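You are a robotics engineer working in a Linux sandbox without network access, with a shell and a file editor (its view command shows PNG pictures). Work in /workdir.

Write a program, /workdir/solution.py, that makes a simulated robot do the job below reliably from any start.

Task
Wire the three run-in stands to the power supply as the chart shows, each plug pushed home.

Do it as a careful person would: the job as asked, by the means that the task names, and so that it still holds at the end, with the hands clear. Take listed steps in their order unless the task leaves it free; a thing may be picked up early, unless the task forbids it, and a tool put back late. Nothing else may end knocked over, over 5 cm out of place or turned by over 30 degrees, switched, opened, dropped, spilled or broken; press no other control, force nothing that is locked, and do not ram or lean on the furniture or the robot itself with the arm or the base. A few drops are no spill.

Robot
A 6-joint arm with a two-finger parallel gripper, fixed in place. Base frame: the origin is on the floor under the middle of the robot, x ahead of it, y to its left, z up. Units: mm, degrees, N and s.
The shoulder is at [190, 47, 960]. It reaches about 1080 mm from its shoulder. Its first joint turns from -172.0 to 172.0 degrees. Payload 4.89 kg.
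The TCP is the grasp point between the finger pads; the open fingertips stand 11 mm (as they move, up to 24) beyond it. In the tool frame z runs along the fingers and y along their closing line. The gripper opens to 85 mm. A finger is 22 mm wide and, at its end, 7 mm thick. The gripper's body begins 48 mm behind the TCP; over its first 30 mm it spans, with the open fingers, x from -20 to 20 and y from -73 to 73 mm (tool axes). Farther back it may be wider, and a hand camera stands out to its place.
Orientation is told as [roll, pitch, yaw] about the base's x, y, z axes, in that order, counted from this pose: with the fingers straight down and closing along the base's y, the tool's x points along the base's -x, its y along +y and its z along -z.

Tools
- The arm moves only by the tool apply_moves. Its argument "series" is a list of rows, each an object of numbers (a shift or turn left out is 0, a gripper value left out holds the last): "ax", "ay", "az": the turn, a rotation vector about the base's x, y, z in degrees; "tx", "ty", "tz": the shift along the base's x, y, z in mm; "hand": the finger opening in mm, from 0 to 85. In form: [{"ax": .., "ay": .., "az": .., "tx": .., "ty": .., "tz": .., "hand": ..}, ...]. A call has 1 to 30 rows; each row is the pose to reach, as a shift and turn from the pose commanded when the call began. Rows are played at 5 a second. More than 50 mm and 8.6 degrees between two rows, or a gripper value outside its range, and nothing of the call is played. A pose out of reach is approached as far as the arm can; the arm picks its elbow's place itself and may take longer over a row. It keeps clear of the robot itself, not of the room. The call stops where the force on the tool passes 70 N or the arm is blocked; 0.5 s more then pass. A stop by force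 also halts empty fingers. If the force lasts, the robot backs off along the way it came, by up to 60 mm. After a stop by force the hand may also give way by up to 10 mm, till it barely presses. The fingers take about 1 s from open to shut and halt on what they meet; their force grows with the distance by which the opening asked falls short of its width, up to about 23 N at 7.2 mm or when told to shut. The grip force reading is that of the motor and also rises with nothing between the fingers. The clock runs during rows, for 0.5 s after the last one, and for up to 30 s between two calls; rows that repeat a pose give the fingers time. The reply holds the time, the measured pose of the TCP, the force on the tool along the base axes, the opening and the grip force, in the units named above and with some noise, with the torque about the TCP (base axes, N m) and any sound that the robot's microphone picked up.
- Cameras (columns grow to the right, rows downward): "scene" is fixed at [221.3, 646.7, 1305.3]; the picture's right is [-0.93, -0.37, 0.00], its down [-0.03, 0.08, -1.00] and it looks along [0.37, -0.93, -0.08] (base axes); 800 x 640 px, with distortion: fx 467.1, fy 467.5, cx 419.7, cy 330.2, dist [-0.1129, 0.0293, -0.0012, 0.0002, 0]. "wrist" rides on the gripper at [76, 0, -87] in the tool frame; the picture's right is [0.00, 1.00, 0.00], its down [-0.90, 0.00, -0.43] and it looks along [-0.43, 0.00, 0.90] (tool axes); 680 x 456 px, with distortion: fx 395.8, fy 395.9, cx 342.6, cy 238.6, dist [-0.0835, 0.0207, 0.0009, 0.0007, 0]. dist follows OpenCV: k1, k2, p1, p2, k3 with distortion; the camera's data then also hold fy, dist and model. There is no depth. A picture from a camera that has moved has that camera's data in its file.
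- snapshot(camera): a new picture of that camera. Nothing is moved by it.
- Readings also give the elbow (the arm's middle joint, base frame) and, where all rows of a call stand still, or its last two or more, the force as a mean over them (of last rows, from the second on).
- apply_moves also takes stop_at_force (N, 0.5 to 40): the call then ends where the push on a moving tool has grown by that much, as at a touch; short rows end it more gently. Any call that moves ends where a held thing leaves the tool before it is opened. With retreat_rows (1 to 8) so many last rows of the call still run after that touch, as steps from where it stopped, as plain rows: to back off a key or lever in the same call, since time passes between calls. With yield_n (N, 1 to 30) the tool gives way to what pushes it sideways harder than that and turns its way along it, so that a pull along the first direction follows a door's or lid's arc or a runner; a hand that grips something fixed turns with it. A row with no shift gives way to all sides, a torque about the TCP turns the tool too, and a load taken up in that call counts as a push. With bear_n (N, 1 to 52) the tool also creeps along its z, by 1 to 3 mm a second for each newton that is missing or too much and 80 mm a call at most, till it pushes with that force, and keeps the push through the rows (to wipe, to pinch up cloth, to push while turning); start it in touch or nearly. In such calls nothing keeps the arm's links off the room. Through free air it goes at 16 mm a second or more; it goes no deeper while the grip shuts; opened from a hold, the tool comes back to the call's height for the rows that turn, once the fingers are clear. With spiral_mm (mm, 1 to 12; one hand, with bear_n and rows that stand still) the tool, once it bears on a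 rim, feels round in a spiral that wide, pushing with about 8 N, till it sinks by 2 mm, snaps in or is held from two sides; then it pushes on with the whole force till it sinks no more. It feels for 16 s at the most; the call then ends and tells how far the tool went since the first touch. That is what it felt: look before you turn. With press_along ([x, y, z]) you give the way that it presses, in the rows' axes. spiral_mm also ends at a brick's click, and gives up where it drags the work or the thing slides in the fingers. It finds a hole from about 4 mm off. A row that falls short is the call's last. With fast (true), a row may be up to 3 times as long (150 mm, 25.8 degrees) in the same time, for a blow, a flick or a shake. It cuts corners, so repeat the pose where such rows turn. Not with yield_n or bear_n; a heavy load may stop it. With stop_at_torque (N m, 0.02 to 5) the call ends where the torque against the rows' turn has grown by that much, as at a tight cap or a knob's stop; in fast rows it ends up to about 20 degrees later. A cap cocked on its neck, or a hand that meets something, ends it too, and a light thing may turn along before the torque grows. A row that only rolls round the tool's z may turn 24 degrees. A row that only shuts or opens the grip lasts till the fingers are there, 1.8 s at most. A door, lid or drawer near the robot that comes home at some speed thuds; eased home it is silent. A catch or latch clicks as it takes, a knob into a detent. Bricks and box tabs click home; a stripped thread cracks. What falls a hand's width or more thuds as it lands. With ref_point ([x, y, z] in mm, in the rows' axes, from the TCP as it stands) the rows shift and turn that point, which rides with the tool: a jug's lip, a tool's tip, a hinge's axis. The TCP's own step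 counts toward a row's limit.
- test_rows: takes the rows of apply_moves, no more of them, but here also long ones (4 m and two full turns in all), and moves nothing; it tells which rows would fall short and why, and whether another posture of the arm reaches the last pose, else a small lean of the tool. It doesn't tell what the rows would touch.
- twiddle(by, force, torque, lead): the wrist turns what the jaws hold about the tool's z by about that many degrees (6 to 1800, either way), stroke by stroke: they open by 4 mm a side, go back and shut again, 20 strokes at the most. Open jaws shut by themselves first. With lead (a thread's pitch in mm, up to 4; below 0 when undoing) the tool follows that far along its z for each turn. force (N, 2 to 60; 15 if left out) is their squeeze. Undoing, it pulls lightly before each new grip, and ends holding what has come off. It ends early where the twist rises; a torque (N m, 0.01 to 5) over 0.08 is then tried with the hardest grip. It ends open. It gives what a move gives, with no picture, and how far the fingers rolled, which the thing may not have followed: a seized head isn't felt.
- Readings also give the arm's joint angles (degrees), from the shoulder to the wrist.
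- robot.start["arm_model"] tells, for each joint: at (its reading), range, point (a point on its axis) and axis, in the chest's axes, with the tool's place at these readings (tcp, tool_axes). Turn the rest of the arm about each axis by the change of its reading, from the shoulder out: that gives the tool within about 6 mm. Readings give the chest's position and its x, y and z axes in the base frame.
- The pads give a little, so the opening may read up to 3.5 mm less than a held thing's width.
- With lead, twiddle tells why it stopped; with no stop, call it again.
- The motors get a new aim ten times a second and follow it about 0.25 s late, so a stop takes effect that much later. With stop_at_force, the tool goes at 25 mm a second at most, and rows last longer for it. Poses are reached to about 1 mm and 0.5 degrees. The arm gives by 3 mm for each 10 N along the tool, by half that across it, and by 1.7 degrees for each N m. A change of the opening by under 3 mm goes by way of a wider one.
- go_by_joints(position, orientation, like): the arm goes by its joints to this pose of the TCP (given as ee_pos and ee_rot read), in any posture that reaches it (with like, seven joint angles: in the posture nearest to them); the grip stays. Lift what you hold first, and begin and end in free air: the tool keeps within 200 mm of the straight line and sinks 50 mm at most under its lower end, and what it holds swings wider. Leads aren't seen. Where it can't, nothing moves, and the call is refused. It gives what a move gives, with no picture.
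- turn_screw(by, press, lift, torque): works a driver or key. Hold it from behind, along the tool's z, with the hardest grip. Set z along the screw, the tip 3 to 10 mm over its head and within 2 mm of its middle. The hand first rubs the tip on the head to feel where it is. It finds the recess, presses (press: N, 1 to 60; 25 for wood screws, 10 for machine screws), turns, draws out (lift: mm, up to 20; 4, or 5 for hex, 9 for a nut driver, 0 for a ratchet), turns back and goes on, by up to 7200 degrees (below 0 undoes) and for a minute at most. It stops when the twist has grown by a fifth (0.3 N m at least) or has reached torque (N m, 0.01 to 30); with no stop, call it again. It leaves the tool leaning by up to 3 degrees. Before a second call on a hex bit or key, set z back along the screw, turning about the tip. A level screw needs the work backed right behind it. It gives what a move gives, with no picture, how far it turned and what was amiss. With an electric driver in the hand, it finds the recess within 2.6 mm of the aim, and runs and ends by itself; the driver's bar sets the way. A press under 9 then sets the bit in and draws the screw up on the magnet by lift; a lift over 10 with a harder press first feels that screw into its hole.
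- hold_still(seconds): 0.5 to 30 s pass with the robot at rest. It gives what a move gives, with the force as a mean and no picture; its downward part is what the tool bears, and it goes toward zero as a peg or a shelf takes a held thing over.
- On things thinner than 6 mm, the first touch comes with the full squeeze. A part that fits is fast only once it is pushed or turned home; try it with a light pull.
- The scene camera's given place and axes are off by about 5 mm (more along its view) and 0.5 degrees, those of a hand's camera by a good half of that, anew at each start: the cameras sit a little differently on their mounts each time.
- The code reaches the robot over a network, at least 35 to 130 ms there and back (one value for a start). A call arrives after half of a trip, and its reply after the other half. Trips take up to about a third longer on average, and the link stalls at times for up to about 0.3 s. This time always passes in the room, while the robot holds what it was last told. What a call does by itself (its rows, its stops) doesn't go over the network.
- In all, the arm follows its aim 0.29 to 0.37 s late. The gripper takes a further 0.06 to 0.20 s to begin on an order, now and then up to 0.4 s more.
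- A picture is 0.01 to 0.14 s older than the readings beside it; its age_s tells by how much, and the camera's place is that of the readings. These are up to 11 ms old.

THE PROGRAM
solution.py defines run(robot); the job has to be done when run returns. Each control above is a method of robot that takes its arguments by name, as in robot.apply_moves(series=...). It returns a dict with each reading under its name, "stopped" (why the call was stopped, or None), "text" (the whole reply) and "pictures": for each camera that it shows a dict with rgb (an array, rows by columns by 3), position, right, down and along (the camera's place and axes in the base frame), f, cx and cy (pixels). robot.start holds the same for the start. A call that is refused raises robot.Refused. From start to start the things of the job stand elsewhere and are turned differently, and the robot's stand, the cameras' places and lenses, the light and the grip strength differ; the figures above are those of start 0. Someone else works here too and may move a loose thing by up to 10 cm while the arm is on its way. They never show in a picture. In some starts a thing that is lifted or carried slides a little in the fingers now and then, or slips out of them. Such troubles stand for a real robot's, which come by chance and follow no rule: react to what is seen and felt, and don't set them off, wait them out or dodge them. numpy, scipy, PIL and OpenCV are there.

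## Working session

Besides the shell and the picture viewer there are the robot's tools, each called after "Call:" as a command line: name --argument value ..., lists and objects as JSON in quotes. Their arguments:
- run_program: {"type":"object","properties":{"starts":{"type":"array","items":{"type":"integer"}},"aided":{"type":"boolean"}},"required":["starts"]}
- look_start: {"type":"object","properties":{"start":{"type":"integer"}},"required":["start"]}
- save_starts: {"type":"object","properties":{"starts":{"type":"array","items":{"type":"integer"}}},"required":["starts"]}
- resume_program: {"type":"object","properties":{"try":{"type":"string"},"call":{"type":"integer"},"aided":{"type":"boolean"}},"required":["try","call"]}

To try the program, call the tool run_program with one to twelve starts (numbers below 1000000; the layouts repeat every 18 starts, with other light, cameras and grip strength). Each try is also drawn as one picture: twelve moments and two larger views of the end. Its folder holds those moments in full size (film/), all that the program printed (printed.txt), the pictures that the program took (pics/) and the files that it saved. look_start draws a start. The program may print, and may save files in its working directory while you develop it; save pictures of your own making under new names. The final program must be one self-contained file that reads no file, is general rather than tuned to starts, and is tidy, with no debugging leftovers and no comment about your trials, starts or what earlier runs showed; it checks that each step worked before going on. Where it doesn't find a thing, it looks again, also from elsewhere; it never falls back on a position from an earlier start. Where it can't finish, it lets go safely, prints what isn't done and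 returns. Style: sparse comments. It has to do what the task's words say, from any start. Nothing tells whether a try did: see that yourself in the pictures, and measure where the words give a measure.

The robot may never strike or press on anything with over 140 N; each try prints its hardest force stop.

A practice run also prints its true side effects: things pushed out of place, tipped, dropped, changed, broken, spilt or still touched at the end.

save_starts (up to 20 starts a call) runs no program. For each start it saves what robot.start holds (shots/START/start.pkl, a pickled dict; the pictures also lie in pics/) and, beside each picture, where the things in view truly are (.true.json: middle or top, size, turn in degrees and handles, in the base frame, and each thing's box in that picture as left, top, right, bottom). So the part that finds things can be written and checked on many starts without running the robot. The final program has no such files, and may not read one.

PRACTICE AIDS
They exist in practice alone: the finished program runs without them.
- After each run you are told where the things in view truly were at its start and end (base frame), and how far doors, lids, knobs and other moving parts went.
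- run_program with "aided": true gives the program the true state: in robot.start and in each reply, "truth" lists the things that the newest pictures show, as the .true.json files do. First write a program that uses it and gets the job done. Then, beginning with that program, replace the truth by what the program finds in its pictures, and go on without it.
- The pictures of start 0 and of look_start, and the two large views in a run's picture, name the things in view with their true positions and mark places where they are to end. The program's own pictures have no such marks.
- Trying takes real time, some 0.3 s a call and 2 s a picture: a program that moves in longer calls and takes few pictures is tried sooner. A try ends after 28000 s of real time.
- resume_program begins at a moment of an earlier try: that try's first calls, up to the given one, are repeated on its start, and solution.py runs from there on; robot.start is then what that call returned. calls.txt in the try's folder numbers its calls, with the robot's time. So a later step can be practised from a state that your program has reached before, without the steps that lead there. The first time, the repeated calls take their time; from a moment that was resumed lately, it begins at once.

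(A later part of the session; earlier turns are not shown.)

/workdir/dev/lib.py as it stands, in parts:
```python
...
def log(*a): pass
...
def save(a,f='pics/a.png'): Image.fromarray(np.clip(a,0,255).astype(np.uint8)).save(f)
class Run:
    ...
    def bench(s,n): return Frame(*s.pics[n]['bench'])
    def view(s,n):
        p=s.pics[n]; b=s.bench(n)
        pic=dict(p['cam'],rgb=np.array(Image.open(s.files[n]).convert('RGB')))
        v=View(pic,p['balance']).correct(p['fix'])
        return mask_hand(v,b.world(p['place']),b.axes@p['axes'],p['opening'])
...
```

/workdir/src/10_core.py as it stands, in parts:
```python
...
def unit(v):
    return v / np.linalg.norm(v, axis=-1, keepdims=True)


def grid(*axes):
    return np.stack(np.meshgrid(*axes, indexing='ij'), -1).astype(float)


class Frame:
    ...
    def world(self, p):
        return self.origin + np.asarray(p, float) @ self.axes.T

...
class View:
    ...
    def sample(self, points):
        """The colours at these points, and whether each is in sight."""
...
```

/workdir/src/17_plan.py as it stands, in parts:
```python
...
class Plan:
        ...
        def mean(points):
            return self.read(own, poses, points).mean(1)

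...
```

Call:
resume_program --try "runs/009_start7" --call 41 --aided true

```text
start 7: the program ran to its end; ended at 113 s after 64 calls; force stops 0; side effects: red lead b is still touched; picture: runs/010_start7/film.png
truly, at the start (base frame, mm): red lead middle [536.0, -279.0, 754.0]; red plug middle [485.0, -35.0, 754.0], turned 12.0 degrees; red plug middle [591.0, -523.0, 754.0], turned -168.0 degrees; white lead middle [471.0, -418.0, 751.0]; white plug middle [527.0, -175.0, 754.0], turned -14.0 degrees; white plug middle [407.0, -660.0, 754.0], turned 166.0 degrees; black lead middle [548.0, -397.0, 751.0]; black plug middle [576.0, -149.0, 754.0], turned -7.0 degrees; black plug middle [512.0, -644.0, 754.0], turned 172.0 degrees
truly, at the end (base frame, mm): red lead middle [491.0, -264.0, 759.0]; red plug middle [635.0, -418.0, 785.0], turned -67.0 degrees; white lead middle [471.0, -418.0, 751.0]; white plug middle [407.0, -660.0, 754.0], turned 166.0 degrees; black lead middle [548.0, -397.0, 751.0]; black plug middle [512.0, -644.0, 754.0], turned 172.0 degrees; run-in chart middle [838.0, -350.0, 902.0], turned -90.0 degrees; toy motor middle [958.0, -533.0, 758.0], turned 122.0 degrees; toy motor middle [979.0, -557.0, 758.0], turned -58.0 degrees; toy motor middle [973.0, -582.0, 758.0], turned -9.0 degrees; toy motor middle [1004.0, -544.0, 758.0], turned 21.0 degrees; toy motor middle [1005.0, -574.0, 758.0], turned 40.0 degrees; toy motor middle [1025.0, -522.0, 758.0], turned 129.0 degrees; toy motor middle [1033.0, -557.0, 758.0], turned 117.0 degrees; toy motor middle [1025.0, -591.0, 758.0], turned -50.0 degrees; toy motor middle [1052.0, -533.0, 758.0], turned 60.0 degrees
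```

```bash
cd /workdir && cat runs/010_start7/log.txt
```

```text
0 [630.0, -417.5, 804.4] [-1.06, -0.1, -0.18] 12.4 [635.0, -418.0, 785.0] 88 []
-1.0 [630.0, -417.5, 804.4] [-0.49, -0.39, -0.15] 12.4 [635.0, -418.0, 785.0] 88 []
-1.0 [630.0, -417.5, 804.3] [4.0, -0.33, -0.48] 12.4 [635.0, -418.0, 785.0] 88 []
-1.0 [629.8, -417.5, 804.2] [7.66, -0.75, -0.95] 12.4 [635.0, -418.0, 785.0] 88 []
-1.0 [629.8, -417.5, 804.2] [8.02, -0.29, -1.17] 12.4 [635.0, -418.0, 785.0] 88 []
-1.0 [628.5, -417.4, 804.4] [7.98, -0.2, -0.53] 12.4 [633.0, -418.0, 785.0] 88 []
-1.0 [627.2, -417.5, 804.3] [7.64, -0.62, -0.45] 12.4 [632.0, -418.0, 785.0] 88 []
-1.0 [627.1, -417.5, 804.3] [7.95, -0.22, -0.88] 12.4 [631.0, -418.0, 785.0] 88 []
-1.0 [623.8, -417.5, 804.6] [3.38, 0.62, 0.06] 12.4 [628.0, -418.0, 785.0] 88 []
-1.0 [621.0, -417.7, 804.3] [0.87, 1.1, 2.16] 12.4 [626.0, -418.0, 785.0] 88 ['heard: pop']
-1.0 [621.0, -417.7, 804.3] [0.19, 1.53, 2.53] 12.4 [626.0, -418.0, 785.0] 88 []
-1.0 [619.8, -417.7, 804.1] [0.18, -0.15, -0.26] 12.4 [624.0, -418.0, 785.0] 88 []
-1.0 [618.4, -418.1, 804.5] [-0.24, -0.11, -0.14] 12.4 [623.0, -418.0, 785.0] 88 []
-1.0 [617.6, -417.4, 805.4] [-0.03, -0.01, -0.14] 12.4 [622.0, -417.0, 786.0] 88 []
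-1.0 [616.3, -417.3, 805.0] [-0.32, -0.13, -0.45] 12.4 [621.0, -417.0, 785.0] 88 []
1.0 [617.0, -417.9, 805.0] [0.23, 0.06, -0.07] 12.4 [622.0, -418.0, 785.0] 88 []
1.0 [618.7, -417.6, 804.1] [-0.22, -0.14, 0.01] 12.4 [623.0, -418.0, 784.0] 88 []
1.0 [619.1, -416.8, 804.1] [0.0, -0.26, -0.29] 12.4 [624.0, -417.0, 784.0] 88 []
1.0 [619.8, -417.4, 804.0] [-0.22, -0.2, -0.13] 12.4 [624.0, -418.0, 784.0] 88 []
1.0 [621.1, -417.4, 804.5] [-0.92, -0.52, 0.98] 12.4 [626.0, -418.0, 785.0] 88 []
1.0 [621.6, -417.6, 804.5] [-1.32, 1.37, 0.39] 12.4 [626.0, -418.0, 785.0] 88 []
1.0 [622.6, -417.6, 804.6] [-2.53, 0.78, 0.27] 12.4 [627.0, -418.0, 785.0] 88 []
1.0 [623.0, -417.6, 804.7] [-3.24, 0.25, 0.34] 12.4 [628.0, -418.0, 785.0] 88 []
1.0 [624.3, -417.6, 804.6] [-4.77, 2.05, 2.49] 12.4 [629.0, -418.0, 785.0] 88 []
1.0 [624.4, -417.5, 804.7] [-4.54, 0.07, 0.82] 12.4 [629.0, -418.0, 785.0] 88 []
1.0 [625.0, -417.6, 804.6] [-6.47, -0.16, 0.99] 12.4 [629.0, -418.0, 785.0] 88 []
1.0 [625.4, -417.6, 804.7] [-7.57, -0.6, 1.18] 12.4 [630.0, -418.0, 785.0] 88 []
1.0 [626.0, -417.5, 804.8] [-8.7, 0.48, 1.4] 12.4 [630.0, -418.0, 785.0] 88 []
1.0 [627.6, -417.5, 804.6] [-8.77, -0.2, 1.33] 12.4 [632.0, -418.0, 785.0] 88 []
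1.0 [629.1, -417.7, 804.5] [-8.15, 1.56, 2.29] 12.4 [633.0, -418.0, 785.0] 88 ['heard: snap']
1.0 [629.6, -417.6, 804.5] [-8.23, 0.82, 2.57] 12.4 [634.0, -418.0, 785.0] 88 []
1.0 [630.2, -417.6, 804.4] [-8.04, 1.07, 2.36] 12.4 [635.0, -418.0, 785.0] 88 []
```

```bash
cd /workdir && cat > dev/t18.py <<'EOF'
from lib import *
rows=[]
for d in sys.argv[1:]:
    r=Run(d); row=[]
    for n,p in r.pics.items():
        if p['hold'] is None: continue
        b=r.bench(n); v=r.view(n)
        c=p['place']+p['axes']@p['hold']
        P=c+grid(np.arange(-42,34,.25),np.arange(-14,14,.25),[0])[:,:,0]
        rgb,_=v.sample(b.world(P))
        row.append((np.log(rgb+6)-2.3)*78); cv2.putText(row[-1],str(n),(2,14),0,.5,(255,255,0),1)
    rows.append(np.hstack(row))
save(np.vstack([np.hstack(rows[i:i+2])[:,:1456] if sum(x.shape[1] for x in rows[i:i+2])>=1456 else np.pad(np.hstack(rows[i:i+2]),((0,0),(0,1456-sum(x.shape[1] for x in rows[i:i+2])),(0,0))) for i in range(0,len(rows),2)]))
EOF
PYTHONPATH=$PYTHONPATH:dev python dev/t18.py runs/008_start0 runs/009_start{4,7,9,13,14}
```

```text
(no output)
```

View /workdir/pics/a.png

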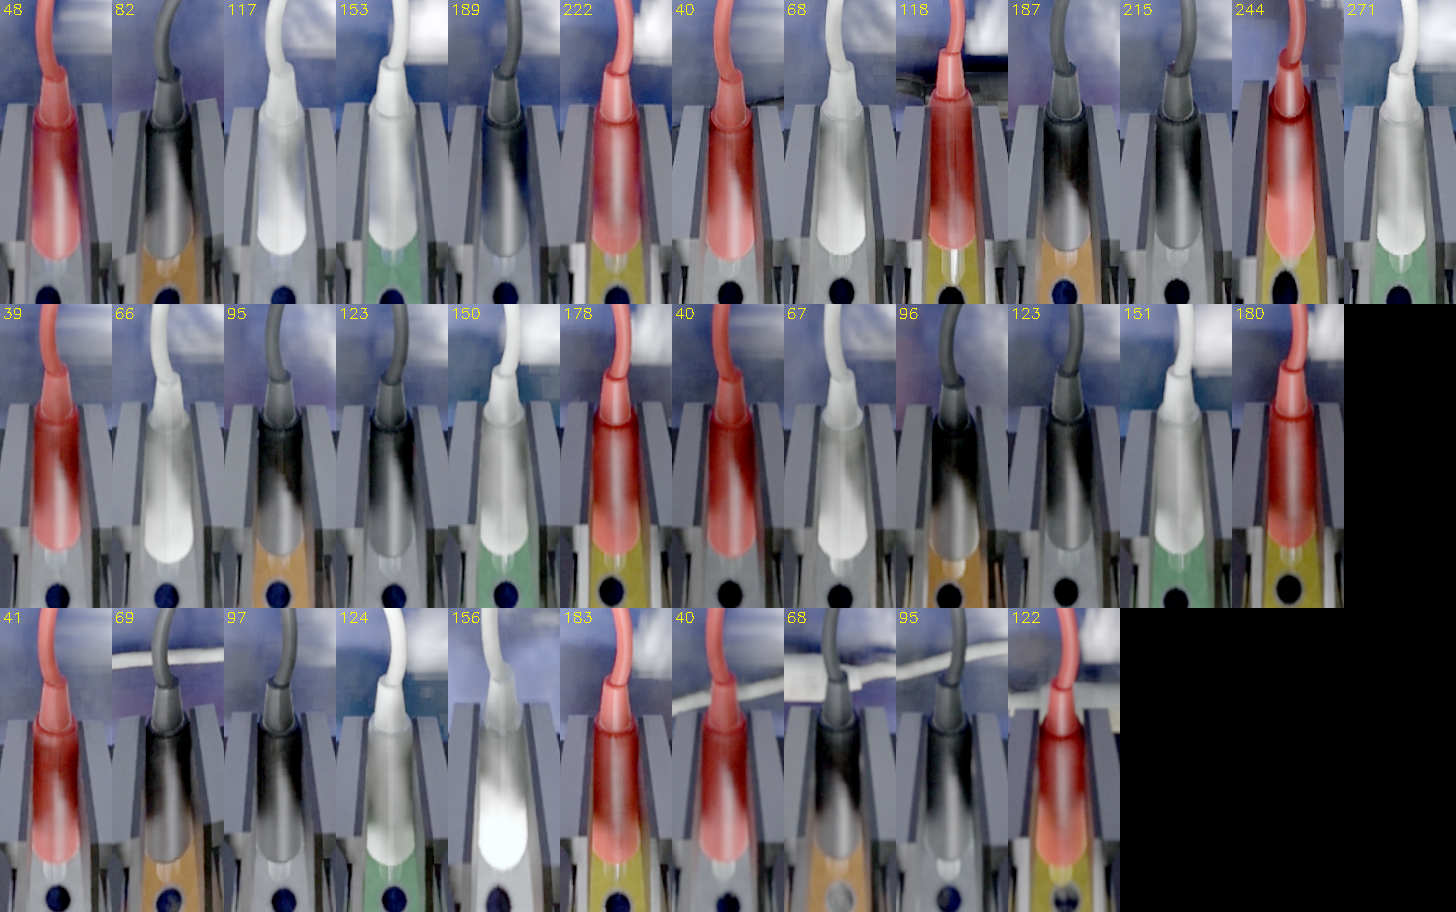

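```bash
cd /workdir && cat > src/18_outline.py <<'EOF'


def plug_ends(view, centre, axis):
    """How far a plug's tail and nose show ahead of where they should be, and how clear the nose's edge is."""
    side = unit(np.cross(view.eye - centre, axis))
    axes = np.array([axis, side, np.cross(axis, side)])
    shifts = np.arange(-11, 7.1, 0.25)

    def edge(points, outward):
        places = centre + (np.array(points) + shifts[:, None, None] * [1, 0, 0]) @ axes
        inner, outer = (np.log(view.sample(places + k * np.array(outward) @ axes)[0] + 6) for k in (-0.7, 0.7))
        return np.tanh(np.linalg.norm(outer - inner, axis=-1) / 0.5).mean(1)

    def flanks(along):
        return [edge([(u, k * (3.2 + max(u + PLUG_TIP, 0) / 10), 0) for u in along], (0, k, 0)) for k in (-1, 1)]

    arc = np.radians(np.arange(25, 156, 10))
    rim = np.stack([0 * arc, np.cos(arc), np.sin(arc)], 1)
    nose = edge(5.8 * rim + [PLUG_NOSE, 0, 0], 0.4 * rim + [1, 0, 0])
    tail = (np.mean(flanks(np.arange(-25, -18)), 0) - 0.7 * np.min(flanks(np.arange(-31, -26)), 0)
            + edge([(-PLUG_TIP, k, -1.8) for k in (-2.8, -2.3, 2.3, 2.8)], (1.3, 0, 0)))
    return shifts[tail.argmax()], shifts[nose.argmax()], nose.max()
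EOF
cat > dev/t19.py <<'EOF'
from lib import *
for d in sys.argv[1:]:
    r=Run(d); ns=list(r.pics); print(d)
    for k,n in enumerate(ns):
        p=r.pics[n]
        if p['hold'] is None: continue
        b=r.bench(n); c=p['place']+p['axes']@p['hold']
        q=min(p['truth'],key=lambda t:np.linalg.norm(t[1]-c))
        e=plug_ends(r.view(n),b.world(c),b.axes[:,0])
        s='  %3d %-5s true dx %4.1f dz %4.1f tilt %3d | hand %5.2f %5.2f %.2f |'%(n,q[0],*(q[1]-c)[[0,2]],q[3],*e)
        new=r.pics[ns[k+1]]['seated']-p['seated']
        for so in new:
            c=p['sockets'][so]+[-15,0,.5]
            for m in ns[k+1:k+3]:
                b=r.bench(m)
                s+=' %5.2f %5.2f %.2f |'%plug_ends(r.view(m),b.world(c),b.axes[:,0])
            s+=' %s true %.1f'%(so,min(r.pics[m]['truth'],key=lambda t:np.linalg.norm(t[1]-c))[1][0]-c[0])
        print(s)
EOF
PYTHONPATH=$PYTHONPATH:dev python dev/t19.py runs/008_start0 runs/009_start{4,7,9,13,14}
```

```text
runs/008_start0
   48 red   true dx  0.9 dz -0.1 tilt  90 | hand  2.50  1.25 0.88 |  0.50 -0.50 0.93 |  1.00 -0.25 0.90 | 4.5 V true -0.4
   82 black true dx  0.9 dz -0.1 tilt  90 | hand  2.00  1.00 0.76 |  1.00 -0.25 0.97 |  1.00  0.00 0.97 | C true -0.2
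  117 white true dx -0.6 dz -0.1 tilt  90 | hand  0.50  0.00 0.99 |  0.75 -0.25 0.92 |  0.25  0.25 0.99 | 6.0 V true -0.1
  153 white true dx -1.8 dz -0.1 tilt  90 | hand -0.75 -1.25 0.99 |  1.25  0.25 0.98 |  0.50  0.25 1.00 | B true 0.0
  189 black true dx  0.5 dz -0.3 tilt  90 | hand  3.25  1.00 0.79 |  1.00 -0.25 0.98 | -2.00  0.25 0.97 | 3.0 V true -0.2
  222 red   true dx -0.0 dz  0.2 tilt  90 | hand  1.25  0.00 0.87 |  1.75  0.25 0.86 |  2.50  0.25 0.84 | A true 0.3
runs/009_start4
   40 red   true dx  1.5 dz  0.5 tilt  90 | hand  1.50  1.25 0.86 |  0.75 -0.50 0.98 | -0.75  0.00 0.94 | 4.5 V true 0.2
   68 white true dx -0.0 dz -0.9 tilt  92 | hand  0.00  0.25 0.98 |  0.75 -0.50 0.90 |  2.00  0.00 0.97 | 6.0 V true 0.6
  118 red   true dx  1.1 dz -4.2 tilt 107 | hand -4.25 -0.50 0.87 |
  187 black true dx -0.2 dz -0.2 tilt  90 | hand  1.00 -0.25 0.80 |  3.50 -0.25 0.95 |  0.50  0.50 0.93 | C true 0.9
  215 black true dx  0.4 dz  0.2 tilt  89 | hand  1.50 -0.50 0.84 |  1.00  0.00 1.00 | -0.50  0.25 0.99 | 3.0 V true 0.4
  244 red   true dx -1.5 dz -1.0 tilt  91 | hand -0.75 -2.00 0.88 |  0.50 -1.25 0.91 |  0.00 -0.50 0.85 | A true 0.0
  271 white true dx -0.1 dz -0.0 tilt  90 | hand  0.75  0.50 0.99 |  1.25 -0.25 1.00 |  0.25  0.00 1.00 | B true -0.6
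runs/009_start7
   39 red   true dx  0.2 dz  0.1 tilt  90 | hand  0.25 -1.75 0.88 | -0.50 -1.50 0.94 | -0.75  7.00 0.96 | 4.5 V true 0.5
   66 white true dx  1.6 dz  0.8 tilt  90 | hand  2.00  1.25 0.99 | -0.25 -1.00 0.99 | -0.50 -0.75 0.97 | 6.0 V true 0.5
   95 black true dx  1.5 dz -0.0 tilt  90 | hand  1.25 -0.50 0.84 |  0.50 -0.75 0.94 | -0.25 -0.25 0.96 | C true 0.8
  123 black true dx  2.1 dz -0.5 tilt  90 | hand  4.00 -0.25 0.73 |  1.00 -1.50 0.99 | -0.75 -0.75 0.97 | 3.0 V true 0.5
  150 white true dx  0.5 dz  0.5 tilt  90 | hand  0.25 -0.50 0.99 |  0.75 -1.25 0.99 | -0.25 -0.75 1.00 | B true 0.4
  178 red   true dx  1.2 dz -0.3 tilt  90 | hand  0.75 -0.50 0.90 | -0.50 -2.00 0.78 | -1.00  6.50 0.84 | A true 0.0
runs/009_start9
   40 red   true dx  1.9 dz  0.0 tilt  90 | hand  0.75 -0.25 0.86 |  0.50 -1.25 0.94 | -0.50  7.00 0.93 | 4.5 V true 0.6
   67 white true dx  1.2 dz  0.3 tilt  90 | hand  1.00  0.50 0.95 |  0.75 -1.00 0.94 |  1.00 -0.25 0.98 | 6.0 V true 0.6
   96 black true dx  2.9 dz -0.2 tilt  89 | hand  2.50  1.50 0.86 |  1.75 -1.50 0.91 | -0.25 -0.75 0.89 | C true 0.6
  123 black true dx  0.5 dz -0.5 tilt  90 | hand  2.25 -2.75 0.63 |  0.25 -1.00 0.99 |  0.75 -0.25 0.98 | 3.0 V true 0.6
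  151 white true dx  0.4 dz  0.9 tilt  90 | hand  1.50 -0.50 0.98 |  0.75 -0.75 0.99 | -0.50 -0.25 1.00 | B true 0.5
  180 red   true dx -0.2 dz -0.2 tilt  90 | hand  0.00 -2.25 0.88 | -0.50 -2.25 0.79 | -1.00 -1.50 0.87 | A true -0.4
runs/009_start13
   41 red   true dx  0.6 dz  0.6 tilt  90 | hand  1.75  0.75 0.86 |  0.00 -0.75 0.94 | -0.50  6.00 0.91 | 4.5 V true -0.2
   69 black true dx  0.6 dz -0.1 tilt  90 | hand  3.75  0.75 0.85 | -9.50 -0.25 0.95 |  1.00 -0.25 0.97 | C true 0.3
   97 black true dx -0.0 dz -0.0 tilt  90 | hand  1.50  0.75 0.84 |  2.50 -1.00 0.97 | -3.25  7.00 0.98 | 3.0 V true -0.0
  124 white true dx  0.7 dz -0.2 tilt  90 | hand  1.50  1.00 0.98 |  1.25 -0.25 0.97 |  0.25  0.25 1.00 | B true -0.7
  156 white true dx -1.8 dz  1.0 tilt  90 | hand  1.75 -0.50 0.95 |  1.00 -0.50 0.99 |  0.00 -0.50 0.99 | 6.0 V true 0.0
  183 red   true dx  1.2 dz  0.0 tilt  90 | hand  1.50  0.75 0.84 |  0.75 -0.50 0.83 |  0.25 -0.25 0.86 | A true -0.1
runs/009_start14
   40 red   true dx  0.8 dz  0.3 tilt  90 | hand  3.75 -0.25 0.76 | -0.25 -1.00 0.90 | -0.25 -0.25 0.87 | 4.5 V true 0.7
   68 black true dx -0.0 dz -0.2 tilt  90 | hand -1.50 -0.75 0.74 |  2.75 -0.25 0.91 |  2.00  0.25 0.92 | C true 0.8
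   95 black true dx  1.3 dz  0.0 tilt  90 | hand -6.50 -0.25 0.68 |  0.00 -1.00 0.97 | -2.25  0.00 0.93 | 3.0 V true 0.5
  122 red   true dx  2.2 dz  0.2 tilt  90 | hand  1.00  0.75 0.77 |  0.25 -1.00 0.73 | -0.50 -0.50 0.77 | A true 0.4
```

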